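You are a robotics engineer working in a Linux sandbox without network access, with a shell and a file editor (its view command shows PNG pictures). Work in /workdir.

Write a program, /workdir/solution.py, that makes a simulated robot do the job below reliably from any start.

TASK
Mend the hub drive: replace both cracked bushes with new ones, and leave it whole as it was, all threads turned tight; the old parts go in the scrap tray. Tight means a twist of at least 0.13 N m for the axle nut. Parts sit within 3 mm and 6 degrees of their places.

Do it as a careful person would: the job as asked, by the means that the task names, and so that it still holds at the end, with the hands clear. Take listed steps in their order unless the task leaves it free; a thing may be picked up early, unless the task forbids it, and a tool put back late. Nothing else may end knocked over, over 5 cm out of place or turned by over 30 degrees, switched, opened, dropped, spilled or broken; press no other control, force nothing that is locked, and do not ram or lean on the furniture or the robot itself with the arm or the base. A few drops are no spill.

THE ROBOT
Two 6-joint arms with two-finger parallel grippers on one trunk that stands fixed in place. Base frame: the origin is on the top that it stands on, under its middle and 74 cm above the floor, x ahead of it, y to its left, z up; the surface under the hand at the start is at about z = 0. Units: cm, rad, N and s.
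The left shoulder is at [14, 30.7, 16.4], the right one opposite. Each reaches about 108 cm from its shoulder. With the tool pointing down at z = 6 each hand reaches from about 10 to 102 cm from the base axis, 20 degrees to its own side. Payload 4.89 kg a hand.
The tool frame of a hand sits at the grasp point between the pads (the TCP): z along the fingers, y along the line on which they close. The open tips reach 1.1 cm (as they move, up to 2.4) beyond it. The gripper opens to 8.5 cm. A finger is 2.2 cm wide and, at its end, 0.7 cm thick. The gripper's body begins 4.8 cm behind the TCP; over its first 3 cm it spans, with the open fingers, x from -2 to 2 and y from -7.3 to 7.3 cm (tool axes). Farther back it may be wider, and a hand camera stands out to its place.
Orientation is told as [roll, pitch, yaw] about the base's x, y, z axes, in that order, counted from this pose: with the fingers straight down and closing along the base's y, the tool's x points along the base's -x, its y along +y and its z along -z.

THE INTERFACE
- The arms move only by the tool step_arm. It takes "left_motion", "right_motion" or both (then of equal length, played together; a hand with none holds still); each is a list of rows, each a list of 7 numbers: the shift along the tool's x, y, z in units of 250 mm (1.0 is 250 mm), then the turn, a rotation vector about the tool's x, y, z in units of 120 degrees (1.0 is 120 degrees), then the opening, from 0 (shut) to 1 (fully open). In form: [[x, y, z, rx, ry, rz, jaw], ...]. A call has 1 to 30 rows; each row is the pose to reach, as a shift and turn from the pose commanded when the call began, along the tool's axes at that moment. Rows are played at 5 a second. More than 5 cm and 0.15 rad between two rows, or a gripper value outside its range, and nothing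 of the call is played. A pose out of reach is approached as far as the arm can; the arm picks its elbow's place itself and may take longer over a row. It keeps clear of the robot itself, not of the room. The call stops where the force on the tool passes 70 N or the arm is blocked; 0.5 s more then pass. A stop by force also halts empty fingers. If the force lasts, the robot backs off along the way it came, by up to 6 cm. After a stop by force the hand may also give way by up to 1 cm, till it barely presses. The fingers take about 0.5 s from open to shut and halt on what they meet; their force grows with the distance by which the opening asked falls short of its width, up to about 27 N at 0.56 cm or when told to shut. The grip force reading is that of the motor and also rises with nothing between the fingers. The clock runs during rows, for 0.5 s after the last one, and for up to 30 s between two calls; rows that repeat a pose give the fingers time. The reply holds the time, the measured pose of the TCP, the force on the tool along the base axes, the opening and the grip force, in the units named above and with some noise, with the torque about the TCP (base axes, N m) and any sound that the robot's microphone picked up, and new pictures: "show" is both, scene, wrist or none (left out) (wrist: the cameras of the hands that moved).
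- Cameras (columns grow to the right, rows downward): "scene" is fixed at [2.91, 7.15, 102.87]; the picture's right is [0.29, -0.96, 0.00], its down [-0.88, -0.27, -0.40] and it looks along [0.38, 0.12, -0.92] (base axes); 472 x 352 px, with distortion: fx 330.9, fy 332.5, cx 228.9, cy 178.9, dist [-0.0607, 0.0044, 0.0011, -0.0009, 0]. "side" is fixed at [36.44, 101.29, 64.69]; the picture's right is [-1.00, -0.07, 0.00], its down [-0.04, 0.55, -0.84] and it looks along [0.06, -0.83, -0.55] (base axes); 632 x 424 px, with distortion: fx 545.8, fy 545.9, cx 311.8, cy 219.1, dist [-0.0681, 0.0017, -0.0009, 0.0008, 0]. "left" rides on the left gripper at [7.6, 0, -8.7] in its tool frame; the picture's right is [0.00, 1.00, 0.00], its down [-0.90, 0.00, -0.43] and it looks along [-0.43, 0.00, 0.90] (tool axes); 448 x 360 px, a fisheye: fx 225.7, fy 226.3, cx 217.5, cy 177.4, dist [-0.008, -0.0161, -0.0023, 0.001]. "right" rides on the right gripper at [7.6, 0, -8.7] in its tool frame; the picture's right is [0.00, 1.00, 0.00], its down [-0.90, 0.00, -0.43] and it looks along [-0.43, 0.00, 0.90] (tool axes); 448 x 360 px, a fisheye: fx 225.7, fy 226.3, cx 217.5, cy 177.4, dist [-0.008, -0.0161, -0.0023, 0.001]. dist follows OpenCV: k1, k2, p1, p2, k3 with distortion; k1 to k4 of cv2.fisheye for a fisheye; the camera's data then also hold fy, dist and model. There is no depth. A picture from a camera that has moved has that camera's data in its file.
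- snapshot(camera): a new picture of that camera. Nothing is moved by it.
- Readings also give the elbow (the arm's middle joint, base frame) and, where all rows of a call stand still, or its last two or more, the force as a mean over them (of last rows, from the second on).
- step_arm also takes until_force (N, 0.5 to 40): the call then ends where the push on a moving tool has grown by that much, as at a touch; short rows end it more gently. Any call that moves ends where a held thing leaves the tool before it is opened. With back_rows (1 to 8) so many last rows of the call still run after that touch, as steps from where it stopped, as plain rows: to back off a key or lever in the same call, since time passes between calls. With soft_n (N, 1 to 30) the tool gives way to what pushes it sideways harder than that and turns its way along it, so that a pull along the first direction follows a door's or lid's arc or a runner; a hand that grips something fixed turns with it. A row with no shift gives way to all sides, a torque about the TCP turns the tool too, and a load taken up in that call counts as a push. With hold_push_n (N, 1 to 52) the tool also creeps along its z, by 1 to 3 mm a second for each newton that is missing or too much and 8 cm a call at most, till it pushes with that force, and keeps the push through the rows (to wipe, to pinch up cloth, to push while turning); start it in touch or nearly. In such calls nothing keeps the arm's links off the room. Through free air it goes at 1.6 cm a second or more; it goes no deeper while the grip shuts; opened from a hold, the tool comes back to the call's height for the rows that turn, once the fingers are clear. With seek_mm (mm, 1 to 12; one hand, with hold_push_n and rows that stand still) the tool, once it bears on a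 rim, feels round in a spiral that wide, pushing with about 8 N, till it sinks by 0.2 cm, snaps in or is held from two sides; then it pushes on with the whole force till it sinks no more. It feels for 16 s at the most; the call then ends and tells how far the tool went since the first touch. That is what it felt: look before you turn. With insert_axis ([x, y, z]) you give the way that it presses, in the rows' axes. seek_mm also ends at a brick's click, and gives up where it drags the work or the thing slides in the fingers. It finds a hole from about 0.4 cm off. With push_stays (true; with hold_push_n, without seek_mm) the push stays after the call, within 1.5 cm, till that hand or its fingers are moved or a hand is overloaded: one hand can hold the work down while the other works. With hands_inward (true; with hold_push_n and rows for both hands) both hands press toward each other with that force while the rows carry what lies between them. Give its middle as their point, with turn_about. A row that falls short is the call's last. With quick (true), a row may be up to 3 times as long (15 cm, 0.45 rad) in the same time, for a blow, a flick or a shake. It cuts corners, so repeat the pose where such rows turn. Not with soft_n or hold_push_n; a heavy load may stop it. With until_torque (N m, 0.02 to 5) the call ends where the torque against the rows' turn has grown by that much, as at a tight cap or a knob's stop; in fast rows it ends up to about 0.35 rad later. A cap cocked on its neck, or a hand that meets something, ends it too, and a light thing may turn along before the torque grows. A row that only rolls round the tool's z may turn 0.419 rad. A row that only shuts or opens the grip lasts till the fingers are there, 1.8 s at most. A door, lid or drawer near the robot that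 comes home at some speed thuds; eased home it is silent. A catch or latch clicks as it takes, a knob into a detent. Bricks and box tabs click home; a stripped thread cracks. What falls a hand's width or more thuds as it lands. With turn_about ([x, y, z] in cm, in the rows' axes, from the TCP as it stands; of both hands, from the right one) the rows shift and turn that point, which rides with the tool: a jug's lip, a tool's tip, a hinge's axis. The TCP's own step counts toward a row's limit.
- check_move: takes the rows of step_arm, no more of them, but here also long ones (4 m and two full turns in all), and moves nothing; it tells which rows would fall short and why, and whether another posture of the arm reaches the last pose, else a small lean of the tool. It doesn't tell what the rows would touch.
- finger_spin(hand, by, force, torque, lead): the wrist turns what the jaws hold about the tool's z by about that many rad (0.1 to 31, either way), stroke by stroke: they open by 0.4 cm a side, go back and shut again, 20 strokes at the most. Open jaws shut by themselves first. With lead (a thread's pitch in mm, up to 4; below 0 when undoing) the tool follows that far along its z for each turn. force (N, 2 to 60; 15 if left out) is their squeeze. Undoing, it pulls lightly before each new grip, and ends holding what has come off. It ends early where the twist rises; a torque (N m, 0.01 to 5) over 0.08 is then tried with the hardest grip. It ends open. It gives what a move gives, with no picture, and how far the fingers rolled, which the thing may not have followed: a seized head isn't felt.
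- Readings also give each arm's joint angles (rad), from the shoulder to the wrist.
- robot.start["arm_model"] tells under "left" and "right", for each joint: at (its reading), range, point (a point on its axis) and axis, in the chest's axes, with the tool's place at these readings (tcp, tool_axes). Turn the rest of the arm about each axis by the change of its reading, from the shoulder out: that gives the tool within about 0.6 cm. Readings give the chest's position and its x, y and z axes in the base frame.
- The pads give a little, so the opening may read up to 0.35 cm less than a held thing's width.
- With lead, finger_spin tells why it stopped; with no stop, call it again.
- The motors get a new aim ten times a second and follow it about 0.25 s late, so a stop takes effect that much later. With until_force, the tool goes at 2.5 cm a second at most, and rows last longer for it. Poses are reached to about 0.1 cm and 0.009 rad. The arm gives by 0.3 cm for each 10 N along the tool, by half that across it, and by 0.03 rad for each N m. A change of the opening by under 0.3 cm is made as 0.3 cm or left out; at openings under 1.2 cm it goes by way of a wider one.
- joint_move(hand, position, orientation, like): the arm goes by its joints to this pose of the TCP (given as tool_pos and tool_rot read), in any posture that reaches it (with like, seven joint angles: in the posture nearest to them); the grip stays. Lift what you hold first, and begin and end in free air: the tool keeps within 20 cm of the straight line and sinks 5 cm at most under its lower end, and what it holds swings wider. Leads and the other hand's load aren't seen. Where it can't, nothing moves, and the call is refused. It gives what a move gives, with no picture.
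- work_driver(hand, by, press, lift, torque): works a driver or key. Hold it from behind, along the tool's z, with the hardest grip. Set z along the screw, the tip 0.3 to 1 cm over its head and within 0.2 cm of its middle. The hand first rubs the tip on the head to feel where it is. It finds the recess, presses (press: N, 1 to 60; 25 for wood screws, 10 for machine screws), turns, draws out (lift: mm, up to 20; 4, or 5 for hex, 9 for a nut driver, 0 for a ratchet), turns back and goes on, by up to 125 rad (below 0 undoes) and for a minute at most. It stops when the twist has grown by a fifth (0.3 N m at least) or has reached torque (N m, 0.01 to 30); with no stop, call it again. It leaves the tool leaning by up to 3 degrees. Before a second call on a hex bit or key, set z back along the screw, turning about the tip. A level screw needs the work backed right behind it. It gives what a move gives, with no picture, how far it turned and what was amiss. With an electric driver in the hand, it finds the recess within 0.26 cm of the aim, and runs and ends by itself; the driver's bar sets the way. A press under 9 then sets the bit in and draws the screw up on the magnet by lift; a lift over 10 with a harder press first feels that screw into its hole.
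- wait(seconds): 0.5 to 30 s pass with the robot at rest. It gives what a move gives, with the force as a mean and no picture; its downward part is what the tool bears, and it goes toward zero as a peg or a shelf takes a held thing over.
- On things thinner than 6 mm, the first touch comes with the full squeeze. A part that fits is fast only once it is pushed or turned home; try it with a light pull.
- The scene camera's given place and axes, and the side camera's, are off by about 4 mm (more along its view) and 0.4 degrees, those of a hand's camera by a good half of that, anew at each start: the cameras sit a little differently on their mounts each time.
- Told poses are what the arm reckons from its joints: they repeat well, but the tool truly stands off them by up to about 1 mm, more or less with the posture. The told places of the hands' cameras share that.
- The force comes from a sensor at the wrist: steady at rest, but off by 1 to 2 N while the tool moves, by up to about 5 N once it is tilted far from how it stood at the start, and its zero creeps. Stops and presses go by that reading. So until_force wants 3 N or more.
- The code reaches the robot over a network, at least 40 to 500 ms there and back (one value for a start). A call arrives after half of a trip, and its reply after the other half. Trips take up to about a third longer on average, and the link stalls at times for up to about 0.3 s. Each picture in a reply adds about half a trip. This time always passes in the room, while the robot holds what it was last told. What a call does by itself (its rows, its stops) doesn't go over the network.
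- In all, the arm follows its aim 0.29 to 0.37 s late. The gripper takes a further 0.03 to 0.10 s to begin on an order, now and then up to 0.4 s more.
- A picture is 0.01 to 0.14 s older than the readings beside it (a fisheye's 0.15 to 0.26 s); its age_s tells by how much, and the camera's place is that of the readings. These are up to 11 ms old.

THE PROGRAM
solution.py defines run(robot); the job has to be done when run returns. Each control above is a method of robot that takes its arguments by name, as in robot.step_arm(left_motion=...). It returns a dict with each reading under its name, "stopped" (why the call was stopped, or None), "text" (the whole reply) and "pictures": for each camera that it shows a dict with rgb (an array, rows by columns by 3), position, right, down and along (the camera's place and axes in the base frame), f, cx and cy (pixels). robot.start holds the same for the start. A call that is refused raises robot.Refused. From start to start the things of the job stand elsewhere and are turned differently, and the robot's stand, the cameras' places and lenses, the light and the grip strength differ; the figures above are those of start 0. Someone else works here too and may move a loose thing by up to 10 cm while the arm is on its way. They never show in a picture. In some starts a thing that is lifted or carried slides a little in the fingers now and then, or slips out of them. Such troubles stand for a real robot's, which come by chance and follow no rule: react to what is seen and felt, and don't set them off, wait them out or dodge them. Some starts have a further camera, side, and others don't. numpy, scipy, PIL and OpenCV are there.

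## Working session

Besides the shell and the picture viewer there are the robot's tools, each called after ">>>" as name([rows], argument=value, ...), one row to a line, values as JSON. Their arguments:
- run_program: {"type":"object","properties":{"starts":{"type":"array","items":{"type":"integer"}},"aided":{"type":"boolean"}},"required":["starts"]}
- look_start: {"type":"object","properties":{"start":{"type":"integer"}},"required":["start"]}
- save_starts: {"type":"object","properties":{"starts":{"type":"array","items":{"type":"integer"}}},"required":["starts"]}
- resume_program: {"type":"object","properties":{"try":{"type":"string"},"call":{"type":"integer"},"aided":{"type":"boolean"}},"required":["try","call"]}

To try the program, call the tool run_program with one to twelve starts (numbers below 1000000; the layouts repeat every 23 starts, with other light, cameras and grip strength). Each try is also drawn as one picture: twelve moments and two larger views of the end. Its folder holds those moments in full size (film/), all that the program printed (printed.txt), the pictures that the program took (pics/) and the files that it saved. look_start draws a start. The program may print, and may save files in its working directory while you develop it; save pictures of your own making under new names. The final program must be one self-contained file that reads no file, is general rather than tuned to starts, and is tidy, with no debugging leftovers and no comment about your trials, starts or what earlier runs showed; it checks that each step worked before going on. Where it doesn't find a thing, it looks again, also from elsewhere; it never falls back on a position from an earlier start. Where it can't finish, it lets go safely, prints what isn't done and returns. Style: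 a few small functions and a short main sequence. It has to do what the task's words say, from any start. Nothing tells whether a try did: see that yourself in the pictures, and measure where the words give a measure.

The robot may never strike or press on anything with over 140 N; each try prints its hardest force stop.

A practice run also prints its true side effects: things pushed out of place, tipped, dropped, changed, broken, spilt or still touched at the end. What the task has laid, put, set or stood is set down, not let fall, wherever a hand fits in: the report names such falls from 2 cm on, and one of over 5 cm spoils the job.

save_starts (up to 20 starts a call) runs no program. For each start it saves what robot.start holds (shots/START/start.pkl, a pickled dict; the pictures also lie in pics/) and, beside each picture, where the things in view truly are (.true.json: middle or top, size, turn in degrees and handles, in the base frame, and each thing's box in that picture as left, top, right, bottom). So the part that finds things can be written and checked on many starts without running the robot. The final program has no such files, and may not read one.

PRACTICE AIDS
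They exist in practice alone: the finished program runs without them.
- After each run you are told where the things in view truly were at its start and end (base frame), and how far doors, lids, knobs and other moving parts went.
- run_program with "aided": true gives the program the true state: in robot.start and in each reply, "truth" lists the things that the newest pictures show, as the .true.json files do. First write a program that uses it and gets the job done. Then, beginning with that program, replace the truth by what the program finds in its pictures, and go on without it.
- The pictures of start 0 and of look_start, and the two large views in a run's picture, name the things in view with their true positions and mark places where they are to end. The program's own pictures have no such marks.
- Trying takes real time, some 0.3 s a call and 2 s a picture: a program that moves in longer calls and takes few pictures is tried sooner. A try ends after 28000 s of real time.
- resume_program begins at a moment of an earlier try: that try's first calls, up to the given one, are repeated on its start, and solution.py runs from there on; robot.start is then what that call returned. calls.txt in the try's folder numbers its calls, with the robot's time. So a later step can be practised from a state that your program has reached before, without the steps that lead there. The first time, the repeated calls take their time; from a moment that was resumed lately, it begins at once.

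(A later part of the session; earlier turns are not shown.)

View /workdir/m1.png

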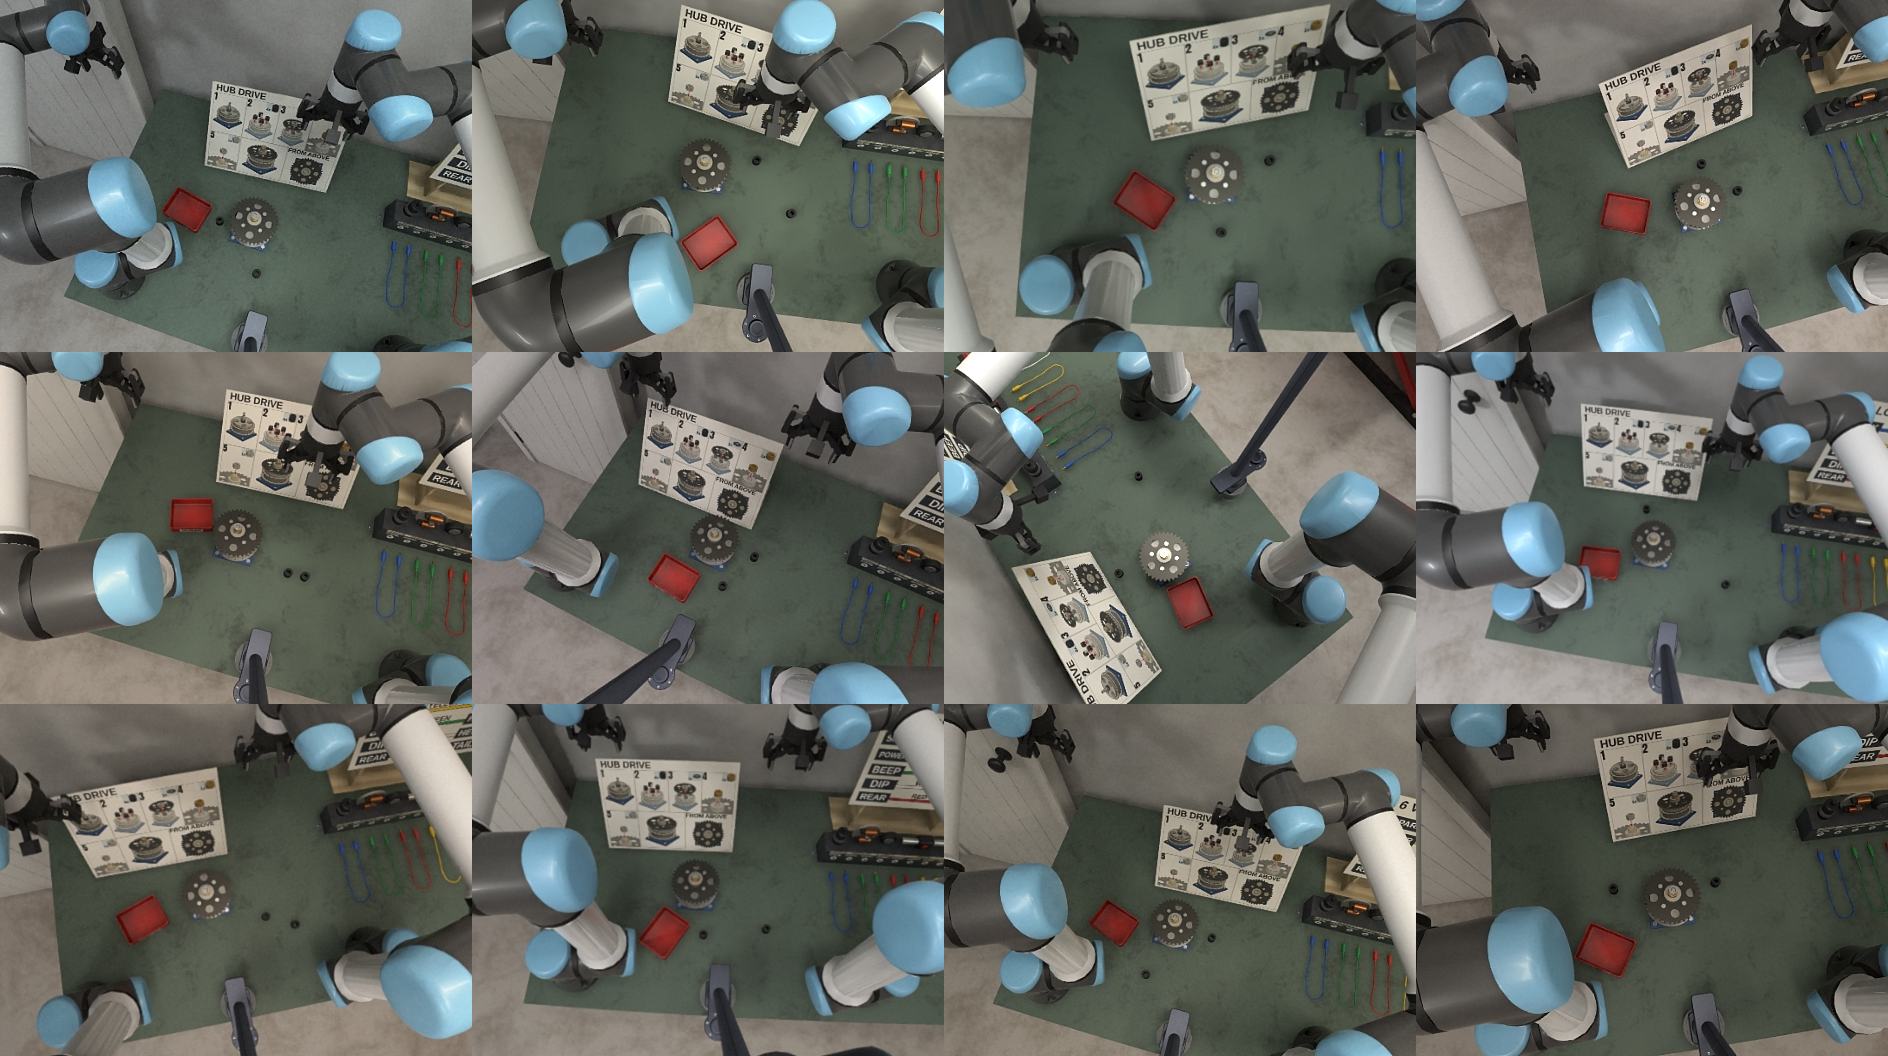

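View /workdir/m2.png

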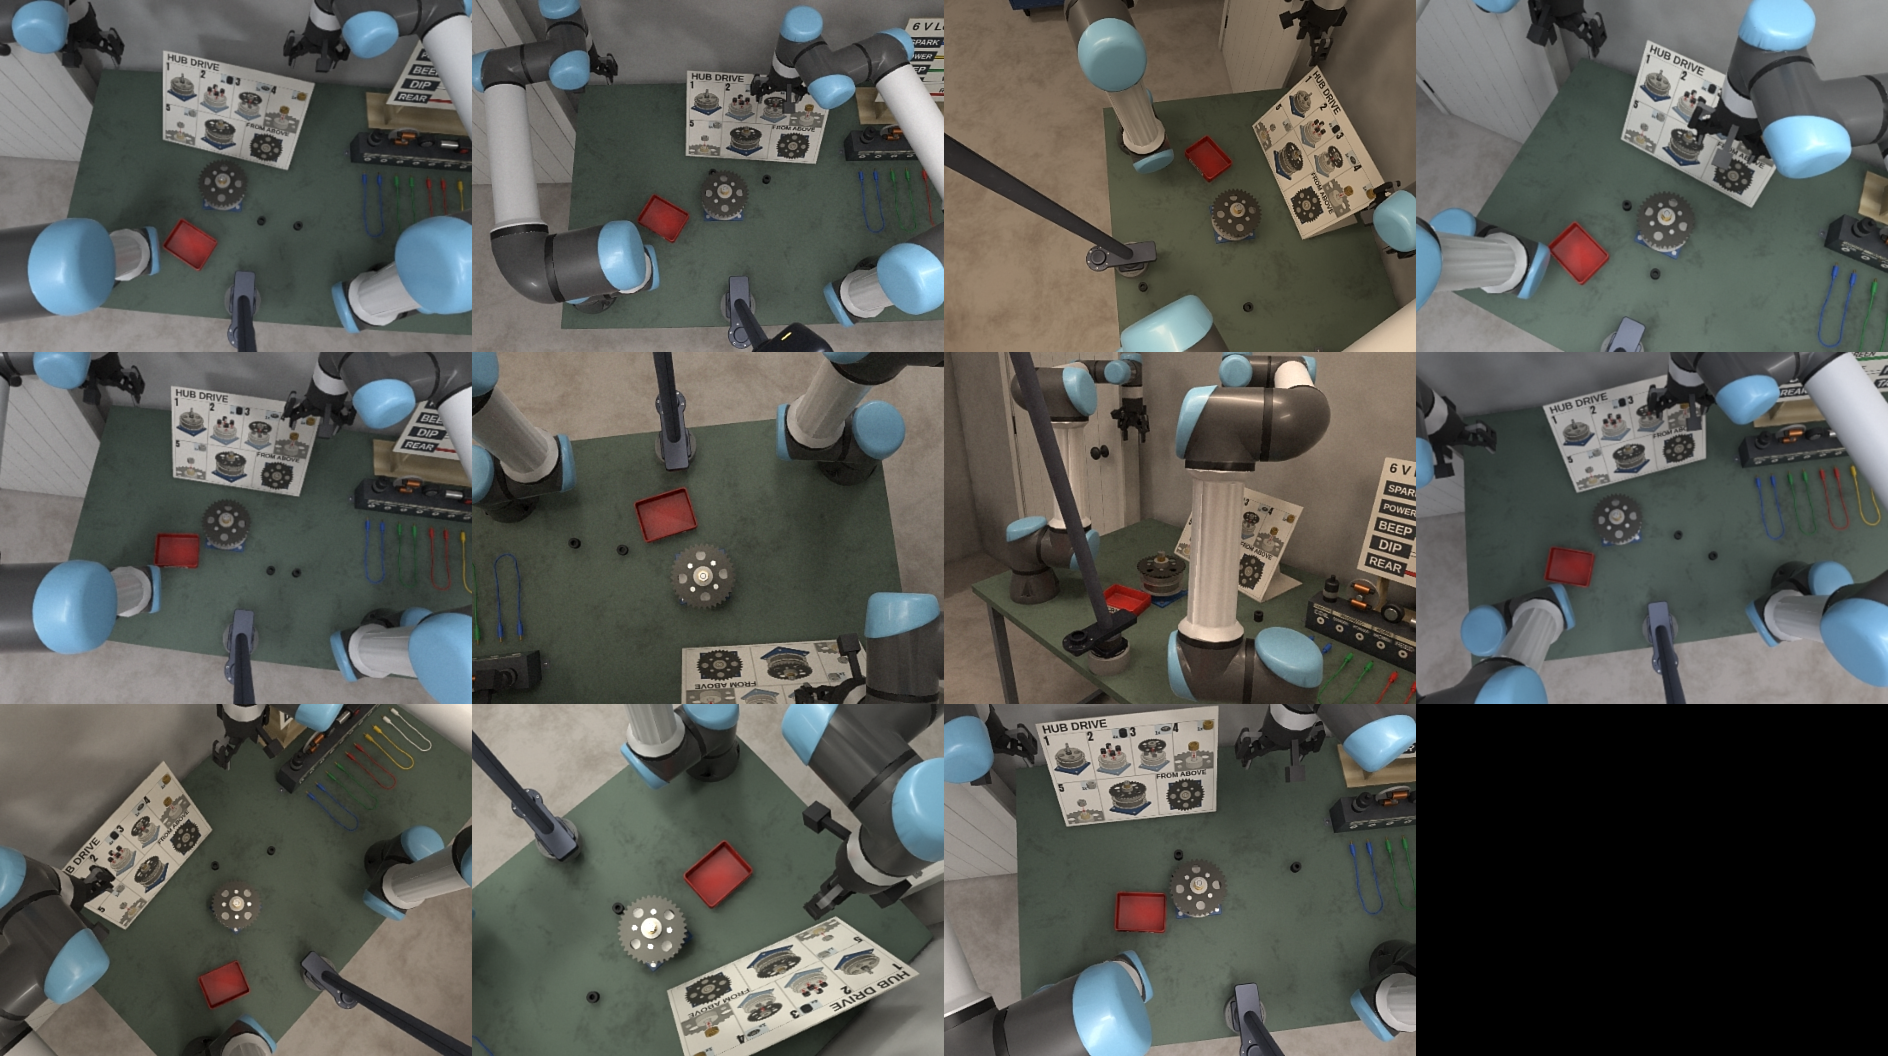

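```bash
cd /workdir; mkdir -p dev; cat > dev/base.py <<'EOF'
import math
import numpy as np
import cv2
from scipy.spatial.transform import Rotation as Rot

DOWN = np.diag([-1.0, 1.0, -1.0])

def frame(yaw=0.0, pitch=0.0, roll=0.0):
    return Rot.from_euler("xyz", [roll, pitch, yaw]).as_matrix() @ DOWN

class Arm:
    def __init__(self, robot, side):
        self.robot, self.side = robot, side
        self.last = robot.start
        self.p = np.array(robot.start[side + "_tool_pos"], float)
        self.R = self.rot()
        self.jaw = min(1.0, robot.start[side + "_finger_gap"] / 8.5)
    def get(self, k):
        return self.last[self.side + "_" + k]
    def pos(self):
        return np.array(self.get("tool_pos"), float)
    def rot(self):
        return Rot.from_euler("xyz", self.get("tool_rot")).as_matrix() @ DOWN
    def sync(self):
        self.p, self.R = self.pos(), self.rot()
    def go(self, p=None, R=None, jaw=None, step=4.0, hold=0, **kw):
        p = self.p if p is None else np.array(p, float)
        R = self.R if R is None else R
        jaw = self.jaw if jaw is None else jaw
        d = self.R.T @ (p - self.p)
        rv = Rot.from_matrix(self.R.T @ R).as_rotvec()
        n = max(1, math.ceil(np.linalg.norm(d) / step), math.ceil(np.linalg.norm(rv) / 0.14))
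        if n + hold > 30:
            self.go((self.p + p) / 2, self.R @ Rot.from_rotvec(rv / 2).as_matrix(), jaw, step)
            return self.go(p, R, jaw, step, hold, **kw)
        rows = [list(d * k / n / 25) + list(rv * k / n / math.radians(120)) + [jaw] for k in range(1, n + 1)]
        rows += [rows[-1]] * hold
        rows = [[float(v) for v in r] for r in rows]
        self.last = self.robot.step_arm(**{self.side + "_motion": rows}, **kw)
        self.p, self.R, self.jaw = p, R, jaw
        if self.last["stopped"]:
            self.sync()
        print(self.side, 'go', np.round(p, 2), '->', self.get('tool_pos'), self.get('tool_rot'), 'F', self.get('wrist_force'), 'T', self.get('ft_torque'), 'gap', self.get('finger_gap'), self.get('grip_force'), self.last['stopped'])
        return self.last
    def snap(self):
        r = self.robot.snapshot(camera=self.side)
        return r
EOF
cat dev/base.py > solution.py; cat >> solution.py <<'EOF'

def run(robot):
    R = Arm(robot, 'right'); L = Arm(robot, 'left')
    R.go([40, 0, 40])
    for y in (-2, 9, 20):
        R.go([44, y, 27], frame(0, -0.45), hold=2)
        r = R.snap()
    print(r['text'])
    print(r.keys())
    R.go([40, 8, 30], frame(0, 0))
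    R.go([31.5, 8, 24], frame(0, 0), hold=2); R.snap()
    R.go([31.5, 8, 17], frame(0, 0), hold=2); R.snap()
    R.go([38, 8, 17], frame(0, 0.44), hold=2); R.snap()
    R.go([31.5, 8, 25], frame(0, 0), hold=2)
    R.go([31.5, -6, 25], frame(1.57, 0), hold=2)
    R.go([31.5, -8, 10], frame(1.57, -0.6), hold=2); R.snap()
    R.go([31.5, -8, 5], frame(1.57, -0.8), hold=2); R.snap()
    R.go([31.5, -8, 25], frame(1.57, 0), hold=2)
    R.go([18.3, 2.8, 20], frame(1.57, 0), hold=2)
    R.go([18.3, 2.8, 5], frame(1.57, 0), hold=2); R.snap()
    R.go([18.3, 2.8, 20], frame(1.57, 0), hold=2)
EOF
```

```text
(no output)
```

>>> run_program(starts=[0], aided=true)

```text
start 0: the program ran to its end; ended at 33 s after 25 calls; force stops 0; side effects: none; picture: runs/003_start0/film.png
truly, at the start (base frame, cm): new bush middle [30.5, 18.4, 1.2], turned -96.0 degrees; new bush middle [18.3, 2.8, 1.2], turned -157.0 degrees; chain sprocket middle [31.5, 8.0, 9.5], turned -90.0 degrees; axle spacer middle [31.5, 8.0, 11.9], turned -90.0 degrees; axle nut middle [31.5, 8.0, 13.2], turned -90.0 degrees; scrap top [30.7, 29.4, 0.4], turned -103.0 degrees; leaflet middle [58.8, 9.2, 13.3], turned -87.0 degrees
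truly, at the end (base frame, cm): new bush middle [30.5, 18.4, 1.2], turned -96.0 degrees; new bush middle [18.3, 2.8, 1.2], turned -157.0 degrees; chain sprocket middle [31.5, 8.0, 9.5], turned -90.0 degrees; axle spacer middle [31.5, 8.0, 11.9], turned -90.0 degrees; axle nut middle [31.5, 8.0, 13.2], turned -90.0 degrees; scrap top [30.7, 29.4, 0.4], turned -103.0 degrees; scrap tray middle [30.7, 29.4, 1.8], turned -103.0 degrees; leaflet middle [58.8, 9.2, 13.3], turned -87.0 degrees
right go [40.  0. 40.] -> [39.97, 0.0, 40.04] [0.0, -0.002, 0.0] F [0.2, 0.7, 0.0] T [-0.08, 0.02, 0.0] gap 8.53 0.0 None
right go [44. -2. 27.] -> [43.97, -2.01, 27.02] [0.002, -0.45, 0.0] F [0.1, 1.3, 0.4] T [-0.13, -0.01, -0.05] gap 8.53 0.0 None
right go [44.  9. 27.] -> [43.95, 8.99, 27.01] [0.0, -0.448, 0.0] F [0.0, 0.2, 0.8] T [0.02, -0.01, 0.0] gap 8.53 0.1 None
right go [44. 20. 27.] -> [43.96, 19.98, 26.95] [0.0, -0.45, 0.0] F [0.0, 1.1, 0.6] T [-0.09, -0.03, -0.06] gap 8.53 0.0 None
taken
dict_keys(['stopped', 'text', 'taken', 'truth', 'pictures'])
right go [40.  8. 30.] -> [39.95, 7.96, 29.99] [0.007, 0.0, 0.002] F [0.3, 0.5, 0.5] T [-0.08, 0.06, 0.0] gap 8.53 0.1 None
right go [31.5  8.  24. ] -> [31.46, 7.96, 24.02] [0.005, 0.002, 0.002] F [-0.1, 0.6, 1.2] T [-0.07, -0.02, 0.01] gap 8.53 0.1 None
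right go [31.5  8.  17. ] -> [31.47, 8.0, 17.02] [0.005, 0.002, 0.002] F [0.0, 0.1, 1.0] T [-0.02, 0.01, 0.01] gap 8.53 0.0 None
right go [38.  8. 17.] -> [37.99, 8.03, 17.02] [0.002, 0.44, -0.002] F [0.2, 0.2, 1.3] T [-0.06, -0.02, -0.01] gap 8.53 0.0 None
right go [31.5  8.  25. ] -> [31.53, 8.0, 25.05] [0.002, -0.002, -0.002] F [0.3, 0.1, -0.4] T [-0.01, 0.04, -0.01] gap 8.53 0.0 None
right go [31.5 -6.  25. ] -> [31.5, -5.99, 24.99] [0.002, -0.004, 1.568] F [0.1, 0.7, -0.2] T [-0.1, 0.03, 0.0] gap 8.53 0.1 None
right go [31.5 -8.  10. ] -> [31.45, -8.03, 10.0] [-0.002, -0.599, 1.572] F [1.2, -1.5, 1.1] T [0.1, 0.24, 0.05] gap 8.53 0.1 None
right go [31.5 -8.   5. ] -> [31.46, -8.04, 5.04] [-0.005, -0.799, 1.574] F [0.5, -1.1, 0.6] T [0.05, 0.16, -0.02] gap 8.53 0.0 None
right go [31.5 -8.  25. ] -> [31.43, -8.01, 25.1] [-0.002, -0.002, 1.569] F [0.6, 0.4, -0.1] T [-0.07, 0.08, -0.01] gap 8.53 0.0 None
right go [18.3  2.8 20. ] -> [18.23, 2.72, 19.98] [-0.002, -0.002, 1.569] F [0.6, -0.1, 0.3] T [0.02, 0.09, -0.01] gap 8.53 0.2 None
right go [18.3  2.8  5. ] -> [18.26, 2.79, 5.0] [-0.002, -0.002, 1.569] F [-0.1, 0.1, 0.2] T [-0.01, -0.01, 0.01] gap 8.53 0.0 None
right go [18.3  2.8 20. ] -> [18.27, 2.79, 19.99] [-0.002, -0.002, 1.569] F [0.5, 0.6, 0.8] T [-0.08, 0.07, -0.01] gap 8.53 0.1 None
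```

```bash
cd /workdir; ls runs/003_start0 runs/003_start0/pics; cat runs/003_start0/calls.txt | cut -c1-200; cat > dev/mont.py <<'EOF'
import sys
from PIL import Image, ImageDraw
out, cols, scale = sys.argv[1], int(sys.argv[2]), float(sys.argv[3])
fs = sys.argv[4:]
ims = [Image.open(f).convert('RGB') for f in fs]
ims = [i.resize((int(i.width*scale), int(i.height*scale)), Image.LANCZOS) for i in ims]
w = max(i.width for i in ims); h = max(i.height for i in ims)
W = Image.new('RGB', (w*cols, h*((len(ims)+cols-1)//cols)))
for k, i in enumerate(ims):
    ImageDraw.Draw(i).text((3, 3), '/'.join(fs[k].split('/')[-3::2]), fill=(255,255,0))
    W.paste(i, (w*(k%cols), h*(k//cols)))
W.save(out)
EOF
python3 -c "
from PIL import Image
import glob
fs=sorted(glob.glob('runs/003_start0/pics/*right.png'))
print(fs)
"
```

```text
runs/003_start0:
calls.txt
film
film.png
pics
printed.txt
solution.py

runs/003_start0/pics:
000_left.json
000_left.png
000_right.json
000_right.png
000_scene.json
000_scene.png
000_side.json
000_side.png
003_right.json
003_right.png
006_right.json
006_right.png
008_right.json
008_right.png
012_right.json
012_right.png
014_right.json
014_right.png
016_right.json
016_right.png
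022_right.json
022_right.png
024_right.json
024_right.png
029_right.json
029_right.png
1 1.2 s step_arm
2 3.2 s step_arm
3 3.3 s snapshot
4 5.1 s step_arm
5 5.3 s snapshot
6 7.1 s step_arm
7 7.2 s snapshot
8 8.9 s step_arm
9 10.7 s step_arm
10 10.8 s snapshot
11 12.4 s step_arm
12 12.6 s snapshot
13 14.6 s step_arm
14 14.7 s snapshot
15 16.8 s step_arm
16 20.4 s step_arm
17 22.6 s step_arm
18 22.7 s snapshot
19 24.4 s step_arm
20 24.5 s snapshot
21 26.9 s step_arm
22 29.1 s step_arm
23 31.1 s step_arm
24 31.2 s snapshot
25 33.2 s step_arm
['runs/003_start0/pics/000_right.png', 'runs/003_start0/pics/003_right.png', 'runs/003_start0/pics/006_right.png', 'runs/003_start0/pics/008_right.png', 'runs/003_start0/pics/012_right.png', 'runs/003_start0/pics/014_right.png', 'runs/003_start0/pics/016_right.png', 'runs/003_start0/pics/022_right.png', 'runs/003_start0/pics/024_right.png', 'runs/003_start0/pics/029_right.png']
```

```bash
cd /workdir; python3 -c "
from PIL import Image
W=Image.new('RGB',(896*2,720))
for k,n in enumerate(['008','006']):
    W.paste(Image.open(f'runs/003_start0/pics/{n}_right.png').rotate(180).resize((896,720),Image.LANCZOS),(896*k,0))
W.save('m1.png')
"; P=runs/003_start0/pics; python3 dev/mont.py m2.png 3 1.4 $P/012_right.png $P/014_right.png $P/016_right.png $P/022_right.png $P/024_right.png $P/029_right.png
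```

```text
(no output)
```

View /workdir/m1.png

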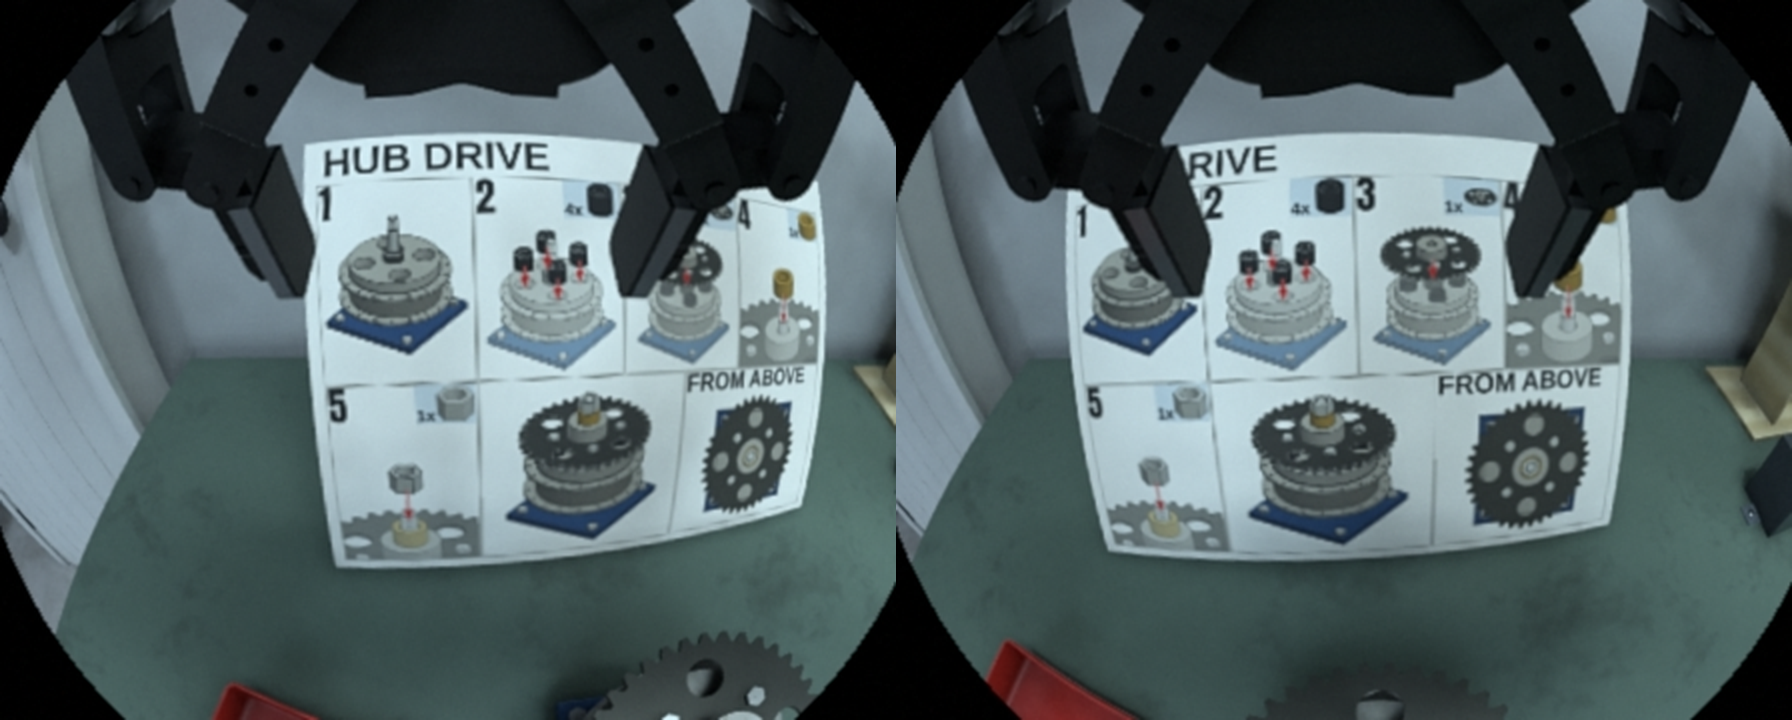

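View /workdir/m2.png

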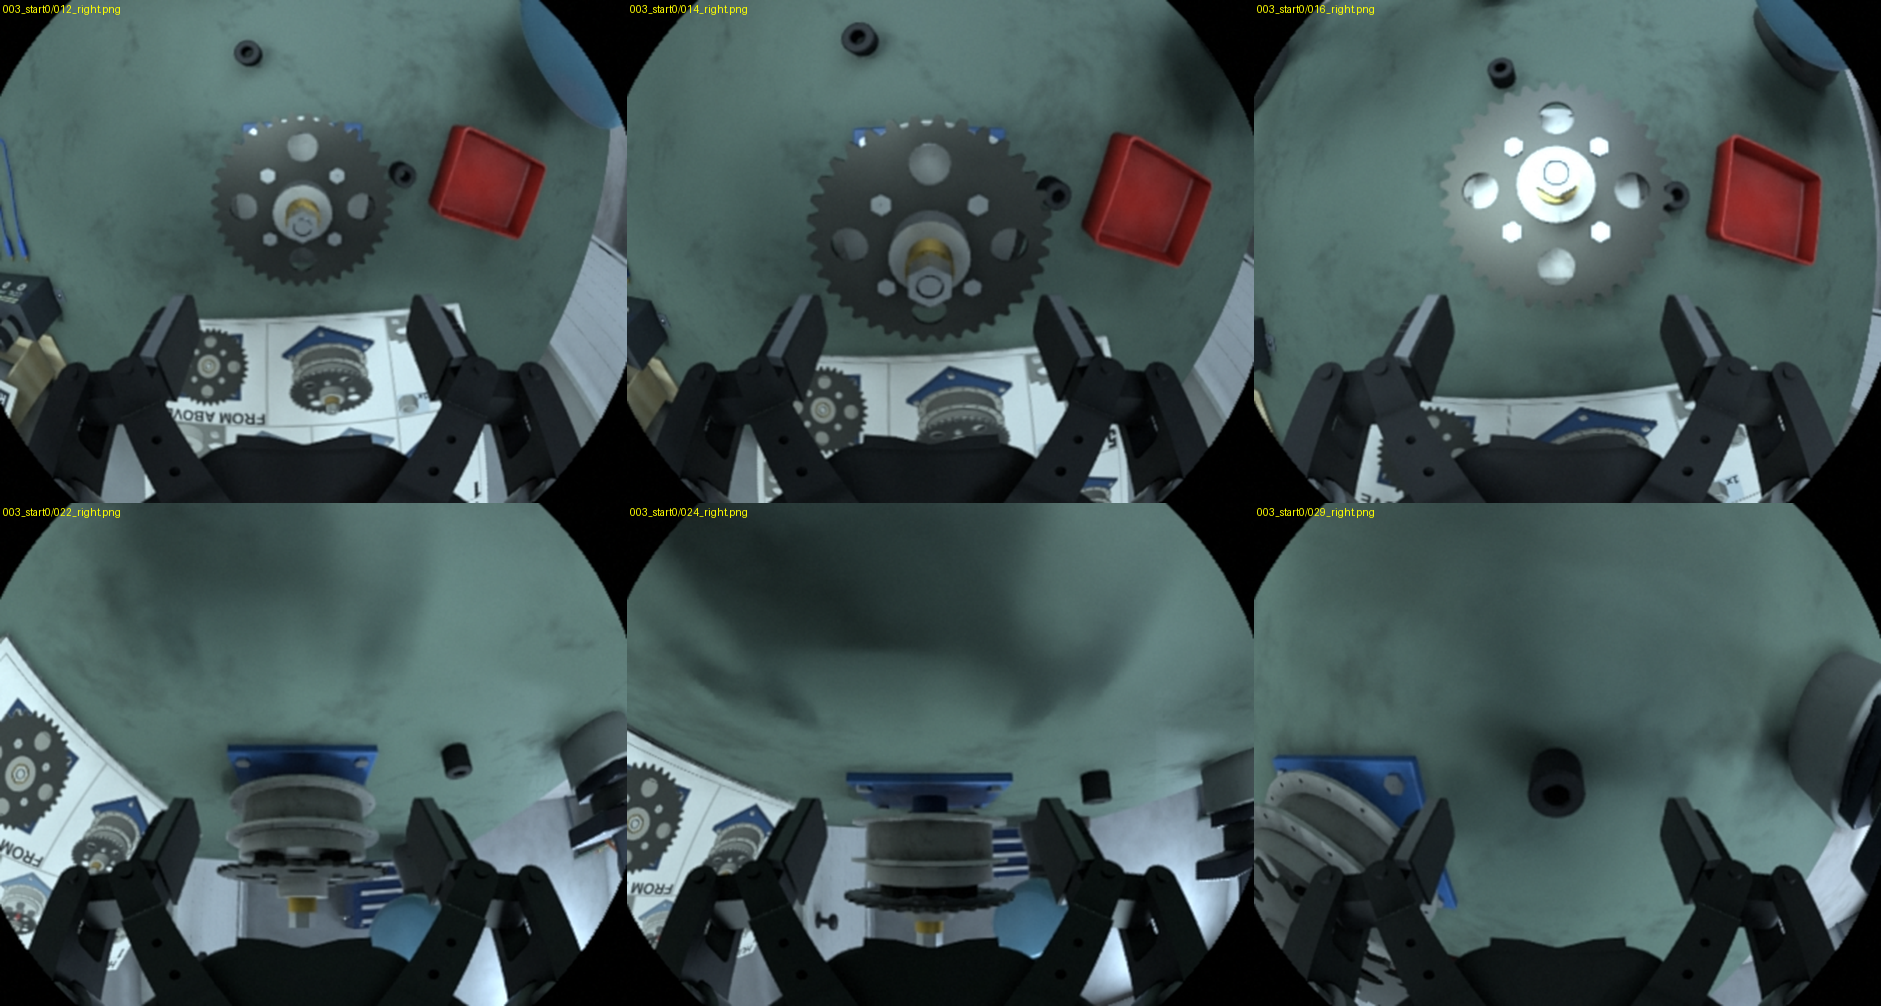

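```bash
cd /workdir; cat dev/base.py > solution.py; cat >> solution.py <<'EOF'

def run(robot):
    R = Arm(robot, 'right'); L = Arm(robot, 'left')
    R.go([32, -14, 30])
    R.go([32, -14, 4])
    for gap in (8.5, 6, 4.2, 2.5, 1.9, 0):
        R.go([32, -14, 3.2], jaw=gap/8.5, hold=3)
        R.go([32, -14, 0.5], step=0.1, until_force=3)
        print('touch', gap, R.pos())
    R.go([32, -14, 22], jaw=0.5)
    R.go([31.5, 8, 22], jaw=0.5)
    R.go([31.5, 8, 15.1], jaw=0.4, hold=2); R.snap()
    R.go(jaw=0, hold=2); R.snap()
    r = robot.finger_spin(hand='right', by=-6.28, force=25, lead=-1.75)
    print(r['text'])
    print(r.keys())
    r = R.snap()
    print(r['truth'])
EOF
```

```text
(no output)
```

>>> run_program(starts=[0], aided=true)

```text
start 0: the program ran to its end; ended at 68 s after 22 calls; force stops 0; side effects: none; picture: runs/004_start0/film.png
truly, at the start (base frame, cm): new bush middle [30.5, 18.4, 1.2], turned -96.0 degrees; new bush middle [18.3, 2.8, 1.2], turned -157.0 degrees; chain sprocket middle [31.5, 8.0, 9.5], turned -90.0 degrees; axle spacer middle [31.5, 8.0, 11.9], turned -90.0 degrees; axle nut middle [31.5, 8.0, 13.2], turned -90.0 degrees; scrap top [30.7, 29.4, 0.4], turned -103.0 degrees; leaflet middle [58.8, 9.2, 13.3], turned -87.0 degrees
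truly, at the end (base frame, cm): new bush middle [30.5, 18.4, 1.2], turned -96.0 degrees; new bush middle [18.3, 2.8, 1.2], turned -157.0 degrees; chain sprocket middle [31.5, 8.0, 9.5], turned -90.0 degrees; axle spacer middle [31.5, 8.0, 11.9], turned -90.0 degrees; axle nut middle [31.5, 8.0, 13.3], turned -91.0 degrees; scrap top [30.7, 29.4, 0.4], turned -103.0 degrees; scrap tray middle [30.7, 29.4, 1.8], turned -103.0 degrees; leaflet middle [58.8, 9.2, 13.3], turned -87.0 degrees
.5  8.  15.1] -> [31.46, 8.03, 15.07] [-0.001, 0.001, 0.0] F [0.2, 0.6, 0.5] T [-0.09, 0.03, 0.01] gap 3.45 0.0 None
right go [31.5  8.  15.1] -> [31.45, 7.99, 15.09] [-0.003, 0.001, 0.0] F [0.2, -1.8, 1.7] T [-0.28, 0.03, 0.03] gap 1.88 26.5 None
time_s: 67.9
left_tool_pos: [51.77, 57.99, 33.91]
left_tool_rot: [0.0, 0.0, 0.0]
left_wrist_force: [0.3, 0.1, 0.4]
left_mean force: [0.08, 0.03, 0.36]
left_ft_torque: [-0.02, 0.04, 0.0]
left_finger_gap: 8.53
left_grip_force: 0.1
left_joint angles: [-0.616, -0.061, 0.0, 1.649, 1.588, 1.571, -0.616]
left_elbow: [4.3, 39.89, 58.81]
right_tool_pos: [31.45, 7.97, 15.18]
right_tool_rot: [-0.004, 0.005, 3.133]
right_wrist_force: [0.9, 0.6, 0.2]
right_mean force: [0.88, 0.35, 0.11]
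right_ft_torque: [-0.07, 0.12, 0.0]
right_finger_gap: 2.92
right_grip_force: 0.0
right_joint angles: [0.859, 0.232, 0.0, 1.829, 2.066, 1.573, -2.274]
right_elbow: [11.81, -34.22, 57.81]
chest position: [-0.0, 0.0, 16.38]
chest axes: [[1.0, 0.0, 0.0], [0.0, 1.0, 0.0], [0.0, 0.0, 1.0]]
fingers rolled: -6.283
strokes: 3
dict_keys(['stopped', 'text', 'time_s', 'left_tool_pos', 'left_tool_rot', 'left_wrist_force', 'left_mean force', 'left_ft_torque', 'left_finger_gap', 'left_grip_force', 'left_joint angles', 'left_elbow', 'right_tool_pos', 'right_tool_rot', 'right_wrist_force', 'right_mean force', 'right_ft_torque', 'right_finger_gap', 'right_grip_force', 'right_joint angles', 'right_elbow', 'chest position', 'chest axes', 'fingers rolled', 'strokes', 'truth', 'pictures'])
[{'name': 'new bush', 'centre': [30.5, 18.4, 1.2], 'size': [2.5, 2.5, 2.4], 'yaw': -96.0, 'tilt': 0, 'foot_top_z': [0.0, 2.4]}, {'name': 'new bush', 'centre': [18.3, 2.8, 1.2], 'size': [2.5, 2.5, 2.4], 'yaw': -157.0, 'tilt': 0, 'foot_top_z': [0.0, 2.4]}, {'name': 'chain sprocket', 'centre': [31.5, 8.0, 9.5], 'size': [14.2, 14.2, 3.6], 'yaw': -90.0, 'tilt': 0, 'foot_top_z': [7.7, 11.3]}, {'name': 'axle spacer', 'centre': [31.5, 8.0, 11.9], 'size': [2.4, 2.4, 1.3], 'yaw': -90.0, 'tilt': 0, 'foot_top_z': [11.3, 12.6]}, {'name': 'axle nut', 'centre': [31.5, 8.0, 13.3], 'size': [1.9, 2.2, 1.3], 'yaw': -91.0, 'tilt': 0, 'foot_top_z': [12.7, 14.0]}, {'name': 'scrap', 'top': [30.7, 29.4, 0.4], 'size': [12.4, 9.4], 'yaw': -103.0}, {'name': 'scrap tray', 'centre': [30.7, 29.4, 1.8], 'size': [13.0, 10.0, 3.5], 'yaw': -103.0, 'tilt': 0, 'foot_top_z': [0.0, 3.5]}, {'name': 'leaflet', 'centre': [58.8, 9.2, 13.3], 'size': [42.0, 19.3, 26.5], 'yaw': -87.0, 'tilt': 0, 'foot_top_z': [0.0, 26.5]}]
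```

```bash
cd /workdir; head -30 runs/004_start0/printed.txt | cut -c1-220; cat runs/004_start0/calls.txt | tail -8; cat dev/base.py > solution.py; cat >> solution.py <<'EOF'

def tr(r, name):
    return [(t['centre'], t['yaw'], t['tilt'], t['foot_top_z']) for t in r['truth'] if t['name'] == name]

def brief(r, side='right'):
    return ' | '.join(l for l in r['text'].split('\n') if not l.startswith(('left' if side == 'right' else 'right', 'chest', side + '_elbow')))

def run(robot):
    R = Arm(robot, 'right'); L = Arm(robot, 'left')
    for k in range(9):
        r = robot.finger_spin(hand='right', by=-6.28, force=25, lead=-1.75)
        print(brief(r))
        s = R.snap()
        print(tr(s, 'axle nut'))
        if r['right_grip_force'] > 3: break
EOF
```

```text
right go [ 32. -14.  30.] -> [31.97, -13.99, 29.99] [0.002, -0.002, 0.0] F [-0.1, 0.8, -0.7] T [-0.13, -0.01, 0.01] gap 8.53 0.0 None
right go [ 32. -14.   4.] -> [31.92, -14.03, 3.99] [0.0, 0.002, 0.0] F [0.2, 0.4, 0.2] T [-0.06, 0.03, 0.01] gap 8.53 0.2 None
right go [ 32.  -14.    3.2] -> [31.95, -14.02, 3.22] [0.0, 0.0, 0.0] F [0.3, 0.2, 1.0] T [-0.04, 0.04, 0.01] gap 8.53 0.0 None
right go [ 32.  -14.    0.5] -> [31.98, -14.01, 1.08] [0.0, 0.0, 0.0] F [0.5, 0.4, 1.3] T [-0.05, 0.06, 0.0] gap 8.53 0.2 stopped in row 23 (right hand): the force on the tool changed by as much as was asked; the command
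touch 8.5 [ 31.98 -14.01   1.08]
right go [ 32.  -14.    3.2] -> [31.98, -14.0, 3.18] [0.0, 0.0, 0.0] F [0.3, 0.0, 0.2] T [0.01, 0.06, -0.01] gap 6.05 0.1 None
right go [ 32.  -14.    0.5] -> [31.99, -13.98, 1.89] [0.0, 0.0, 0.0] F [-0.1, 0.7, 1.6] T [-0.11, -0.01, 0.0] gap 6.05 0.0 stopped in row 15 (right hand): the force on the tool changed by as much as was asked; the comma
touch 6 [ 31.99 -13.98   1.89]
right go [ 32.  -14.    3.2] -> [32.0, -13.99, 3.15] [0.0, 0.002, 0.0] F [0.2, 0.1, 0.1] T [-0.02, 0.02, -0.02] gap 4.25 0.0 None
right go [ 32.  -14.    0.5] -> [32.0, -13.98, 2.22] [0.0, 0.002, 0.0] F [0.3, 0.6, 0.9] T [-0.09, 0.05, 0.0] gap 4.25 0.2 stopped in row 12 (right hand): the force on the tool changed by as much as was asked; the comman
touch 4.2 [ 32.   -13.98   2.22]
right go [ 32.  -14.    3.2] -> [32.0, -14.08, 3.2] [0.0, 0.0, 0.0] F [-0.5, 0.6, 0.1] T [-0.09, -0.06, -0.01] gap 2.52 0.1 None
right go [ 32.  -14.    0.5] -> [32.06, -14.05, 2.4] [0.0, 0.0, 0.0] F [0.1, 0.9, 1.2] T [-0.14, 0.02, 0.0] gap 2.52 0.2 stopped in row 11 (right hand): the force on the tool changed by as much as was asked; the commande
touch 2.5 [ 32.06 -14.05   2.4 ]
right go [ 32.  -14.    3.2] -> [31.9, -13.97, 3.19] [0.0, 0.0, 0.0] F [0.2, 0.9, 0.2] T [-0.13, 0.04, -0.01] gap 1.93 0.0 None
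right go [ 32.  -14.    0.5] -> [31.93, -13.96, 2.41] [0.0, 0.0, 0.0] F [0.3, 0.5, 0.8] T [-0.06, 0.03, 0.0] gap 1.93 0.1 stopped in row 10 (right hand): the force on the tool changed by as much as was asked; the command
touch 1.9 [ 31.93 -13.96   2.41]
right go [ 32.  -14.    3.2] -> [32.0, -14.06, 3.21] [0.0, 0.0, 0.0] F [0.2, 0.1, -0.2] T [-0.02, 0.03, -0.02] gap 0.0 20.4 None
right go [ 32.  -14.    0.5] -> [32.04, -14.05, 2.4] [0.0, 0.0, 0.0] F [0.5, 0.2, 1.2] T [-0.04, 0.09, 0.01] gap 0.0 20.8 stopped in row 11 (right hand): the force on the tool changed by as much as was asked; the command
touch 0 [ 32.04 -14.05   2.4 ]
right go [ 32. -14.  22.] -> [31.98, -14.0, 21.97] [0.0, 0.0, 0.0] F [0.2, 0.7, 0.1] T [-0.1, 0.03, -0.02] gap 4.25 0.1 None
right go [31.5  8.  22. ] -> [31.43, 8.01, 22.0] [-0.003, 0.001, 0.0] F [0.5, 0.7, 0.8] T [-0.1, 0.08, -0.01] gap 4.25 0.1 None
right go [31.5  8.  15.1] -> [31.46, 8.03, 15.07] [-0.001, 0.001, 0.0] F [0.2, 0.6, 0.5] T [-0.09, 0.03, 0.01] gap 3.45 0.0 None
right go [31.5  8.  15.1] -> [31.45, 7.99, 15.09] [-0.003, 0.001, 0.0] F [0.2, -1.8, 1.7] T [-0.28, 0.03, 0.03] gap 1.88 26.5 None
time_s: 67.9
left_tool_pos: [51.77, 57.99, 33.91]
left_tool_rot: [0.0, 0.0, 0.0]
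left_wrist_force: [0.3, 0.1, 0.4]
left_mean force: [0.08, 0.03, 0.36]
left_ft_torque: [-0.02, 0.04, 0.0]
15 35.7 s step_arm
16 37.6 s step_arm
17 39.2 s step_arm
18 39.3 s snapshot
19 41.0 s step_arm
20 41.1 s snapshot
21 67.9 s finger_spin
22 68.0 s snapshot
```

>>> resume_program(try="004_start0", call=21, aided=true)

```text
start 0: the program ran to its end; ended at 258 s after 12 calls; force stops 0; side effects: rh nut is still touched; picture: runs/005_start0/film.png
truly, at the start (base frame, cm): new bush middle [30.5, 18.4, 1.2], turned -96.0 degrees; new bush middle [18.3, 2.8, 1.2], turned -157.0 degrees; chain sprocket middle [31.5, 8.0, 9.5], turned -90.0 degrees; axle spacer middle [31.5, 8.0, 11.9], turned -90.0 degrees; axle nut middle [31.5, 8.0, 13.2], turned -90.0 degrees; scrap top [30.7, 29.4, 0.4], turned -103.0 degrees; leaflet middle [58.8, 9.2, 13.3], turned -87.0 degrees
truly, at the end (base frame, cm): new bush middle [30.5, 18.4, 1.2], turned -96.0 degrees; new bush middle [18.3, 2.8, 1.2], turned -157.0 degrees; chain sprocket middle [31.5, 8.0, 9.5], turned -90.0 degrees; axle spacer middle [31.5, 8.0, 11.9], turned -90.0 degrees; axle nut middle [31.5, 8.0, 14.5], turned 108.0 degrees; scrap top [30.7, 29.4, 0.4], turned -103.0 degrees; scrap tray middle [30.7, 29.4, 1.8], turned -103.0 degrees; leaflet middle [58.8, 9.2, 13.3], turned -87.0 degrees
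time_s: 101.7 | right_tool_pos: [31.49, 8.0, 15.29] | right_tool_rot: [-0.005, -0.002, 3.128] | right_wrist_force: [0.2, 0.1, 0.4] | right_mean force: [0.29, 0.0, 0.56] | right_ft_torque: [-0.02, 0.05, 0.0] | right_finger_gap: 2.92 | right_grip_force: 0.0 | right_joint angles: [0.855, 0.23, 0.0, 1.826, 2.059, 1.566, -2.272] | fingers rolled: -6.283 | strokes: 3
[([31.5, 8.0, 13.4], -91.0, 0, [12.8, 14.1])]
time_s: 135.6 | right_tool_pos: [31.51, 7.98, 15.4] | right_tool_rot: [0.002, -0.005, 3.121] | right_wrist_force: [0.5, 0.3, 0.3] | right_mean force: [0.59, 0.48, 0.35] | right_ft_torque: [-0.05, 0.08, -0.01] | right_finger_gap: 2.92 | right_grip_force: 0.1 | right_joint angles: [0.857, 0.234, 0.0, 1.817, 2.046, 1.567, -2.264] | fingers rolled: -6.283 | strokes: 3
[([31.5, 8.0, 13.6], -91.0, 0, [12.9, 14.2])]
time_s: 170.0 | right_tool_pos: [31.52, 8.0, 15.56] | right_tool_rot: [0.011, 0.0, 3.117] | right_wrist_force: [0.2, 0.5, -0.1] | right_mean force: [0.23, 0.67, -0.24] | right_ft_torque: [-0.09, 0.04, -0.02] | right_finger_gap: 2.92 | right_grip_force: 0.1 | right_joint angles: [0.86, 0.234, 0.0, 1.812, 2.039, 1.576, -2.257] | fingers rolled: -6.283 | strokes: 3
[([31.5, 8.0, 13.7], -91.0, 0, [13.0, 14.3])]
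time_s: 204.4 | right_tool_pos: [31.49, 7.99, 15.62] | right_tool_rot: [0.005, 0.005, 3.108] | right_wrist_force: [0.5, 0.0, 0.0] | right_mean force: [0.64, -0.11, -0.02] | right_ft_torque: [-0.01, 0.08, -0.01] | right_finger_gap: 2.92 | right_grip_force: 0.1 | right_joint angles: [0.86, 0.23, 0.0, 1.815, 2.046, 1.578, -2.248] | fingers rolled: -6.283 | strokes: 3
[([31.5, 8.0, 13.8], -92.0, 0, [13.2, 14.5])]
time_s: 239.8 | right_tool_pos: [31.49, 7.99, 15.77] | right_tool_rot: [-0.002, 0.01, 3.109] | right_wrist_force: [0.3, -0.3, 0.2] | right_mean force: [0.33, -0.32, 0.28] | right_ft_torque: [0.04, 0.07, 0.0] | right_finger_gap: 2.92 | right_grip_force: 0.1 | right_joint angles: [0.86, 0.225, 0.0, 1.822, 2.056, 1.578, -2.248] | fingers rolled: -6.283 | strokes: 3
[([31.5, 8.0, 13.9], -92.0, 0, [13.3, 14.6])]
time_s: 257.6 | right_tool_pos: [31.47, 7.97, 16.33] | right_tool_rot: [0.002, 0.011, -2.826] | right_wrist_force: [0.6, 0.1, 0.0] | right_ft_torque: [-0.01, 0.1, -0.01] | right_finger_gap: 1.88 | right_grip_force: 26.1 | right_joint angles: [0.86, 0.218, 0.0, 1.813, 2.04, 1.578, -2.597] | fingers rolled: -3.491 | strokes: 2 | stopped: it has come off its thread and is still held
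[([31.5, 8.0, 14.5], 108.0, 1, [13.9, 15.2])]
```

```bash
cd /workdir; tail -4 runs/005_start0/calls.txt; cat >> dev/base.py <<'EOF'

def tr(r, name):
    return [(t['centre'], t['yaw'], t['tilt'], t['foot_top_z']) for t in r['truth'] if t['name'] == name]

def brief(r, side='right'):
    return ' | '.join(l for l in r['text'].split('\n') if not l.startswith(('left' if side == 'right' else 'right', 'chest', side + '_elbow')))
EOF
cat dev/base.py > solution.py; cat >> solution.py <<'EOF'

def run(robot):
    R = Arm(robot, 'right'); R.jaw = 0
    R.go([31.5, 8, 20], frame(-2.826))
    R.go([31.5, 8, 20], frame(-1.4))
    R.go([31.5, 8, 20], frame(0), hold=2); print(tr(R.snap(), 'axle nut'))
    R.go([36, -12, 20]); R.go([36, -12, 3.5], hold=2); R.snap()
    R.go([36, -12, 1.5], step=0.1, until_force=3)
    R.go(jaw=0.4, hold=1); print(tr(R.snap(), 'axle nut'))
    R.go([36, -12, 7], hold=2); R.snap()
    R.go([36, -12, 20]); R.go([31.5, 8, 18], jaw=0.45, hold=2); R.snap()
    R.go([31.5, 8, 13.85], hold=1)
    R.go(jaw=0, hold=1); R.snap()
    R.go([31.5, 8, 14.35], step=0.1, hold=2)
    R.go([31.5, 8, 18], step=0.3, hold=2); print(tr(R.snap(), 'axle spacer'))
    R.go([28, -12, 18]); R.go([28, -12, 3.5], hold=2); R.snap()
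    R.go([28, -12, 1.5], step=0.1, until_force=3)
    R.go(jaw=0.45, hold=1); print(tr(R.snap(), 'axle spacer'))
    R.go([28, -12, 7], hold=2); R.snap()
    R.go([28, -12, 18]); R.go([31.5, 8, 18], jaw=0.7, hold=2); R.snap()
    R.go([31.5, 8, 12.3], hold=1)
    R.go(jaw=0, hold=1); R.snap()
    for z in (12.4, 12.6, 13, 13.5, 14, 15, 16.5, 19):
        R.go([31.5, 8, z], step=0.1 if z < 14 else 0.3, hold=2)
    print(tr(R.snap(), 'chain sprocket'))
    R.go([31.5, 8, 22])
    R.go([40, -24, 22], step=2); R.go([40, -24, 6], step=2, hold=2); R.snap()
    print(robot.snapshot(camera='side')['truth'])
EOF
sed -i 's/\[40, -24/[41, -22/g' solution.py
```

```text
30 239.8 s finger_spin
31 239.9 s snapshot
32 257.6 s finger_spin
33 257.8 s snapshot
```

```bash
cd /workdir; sed -i 's/\[41, -22/[33, -23/g' solution.py
```

```text
(no output)
```

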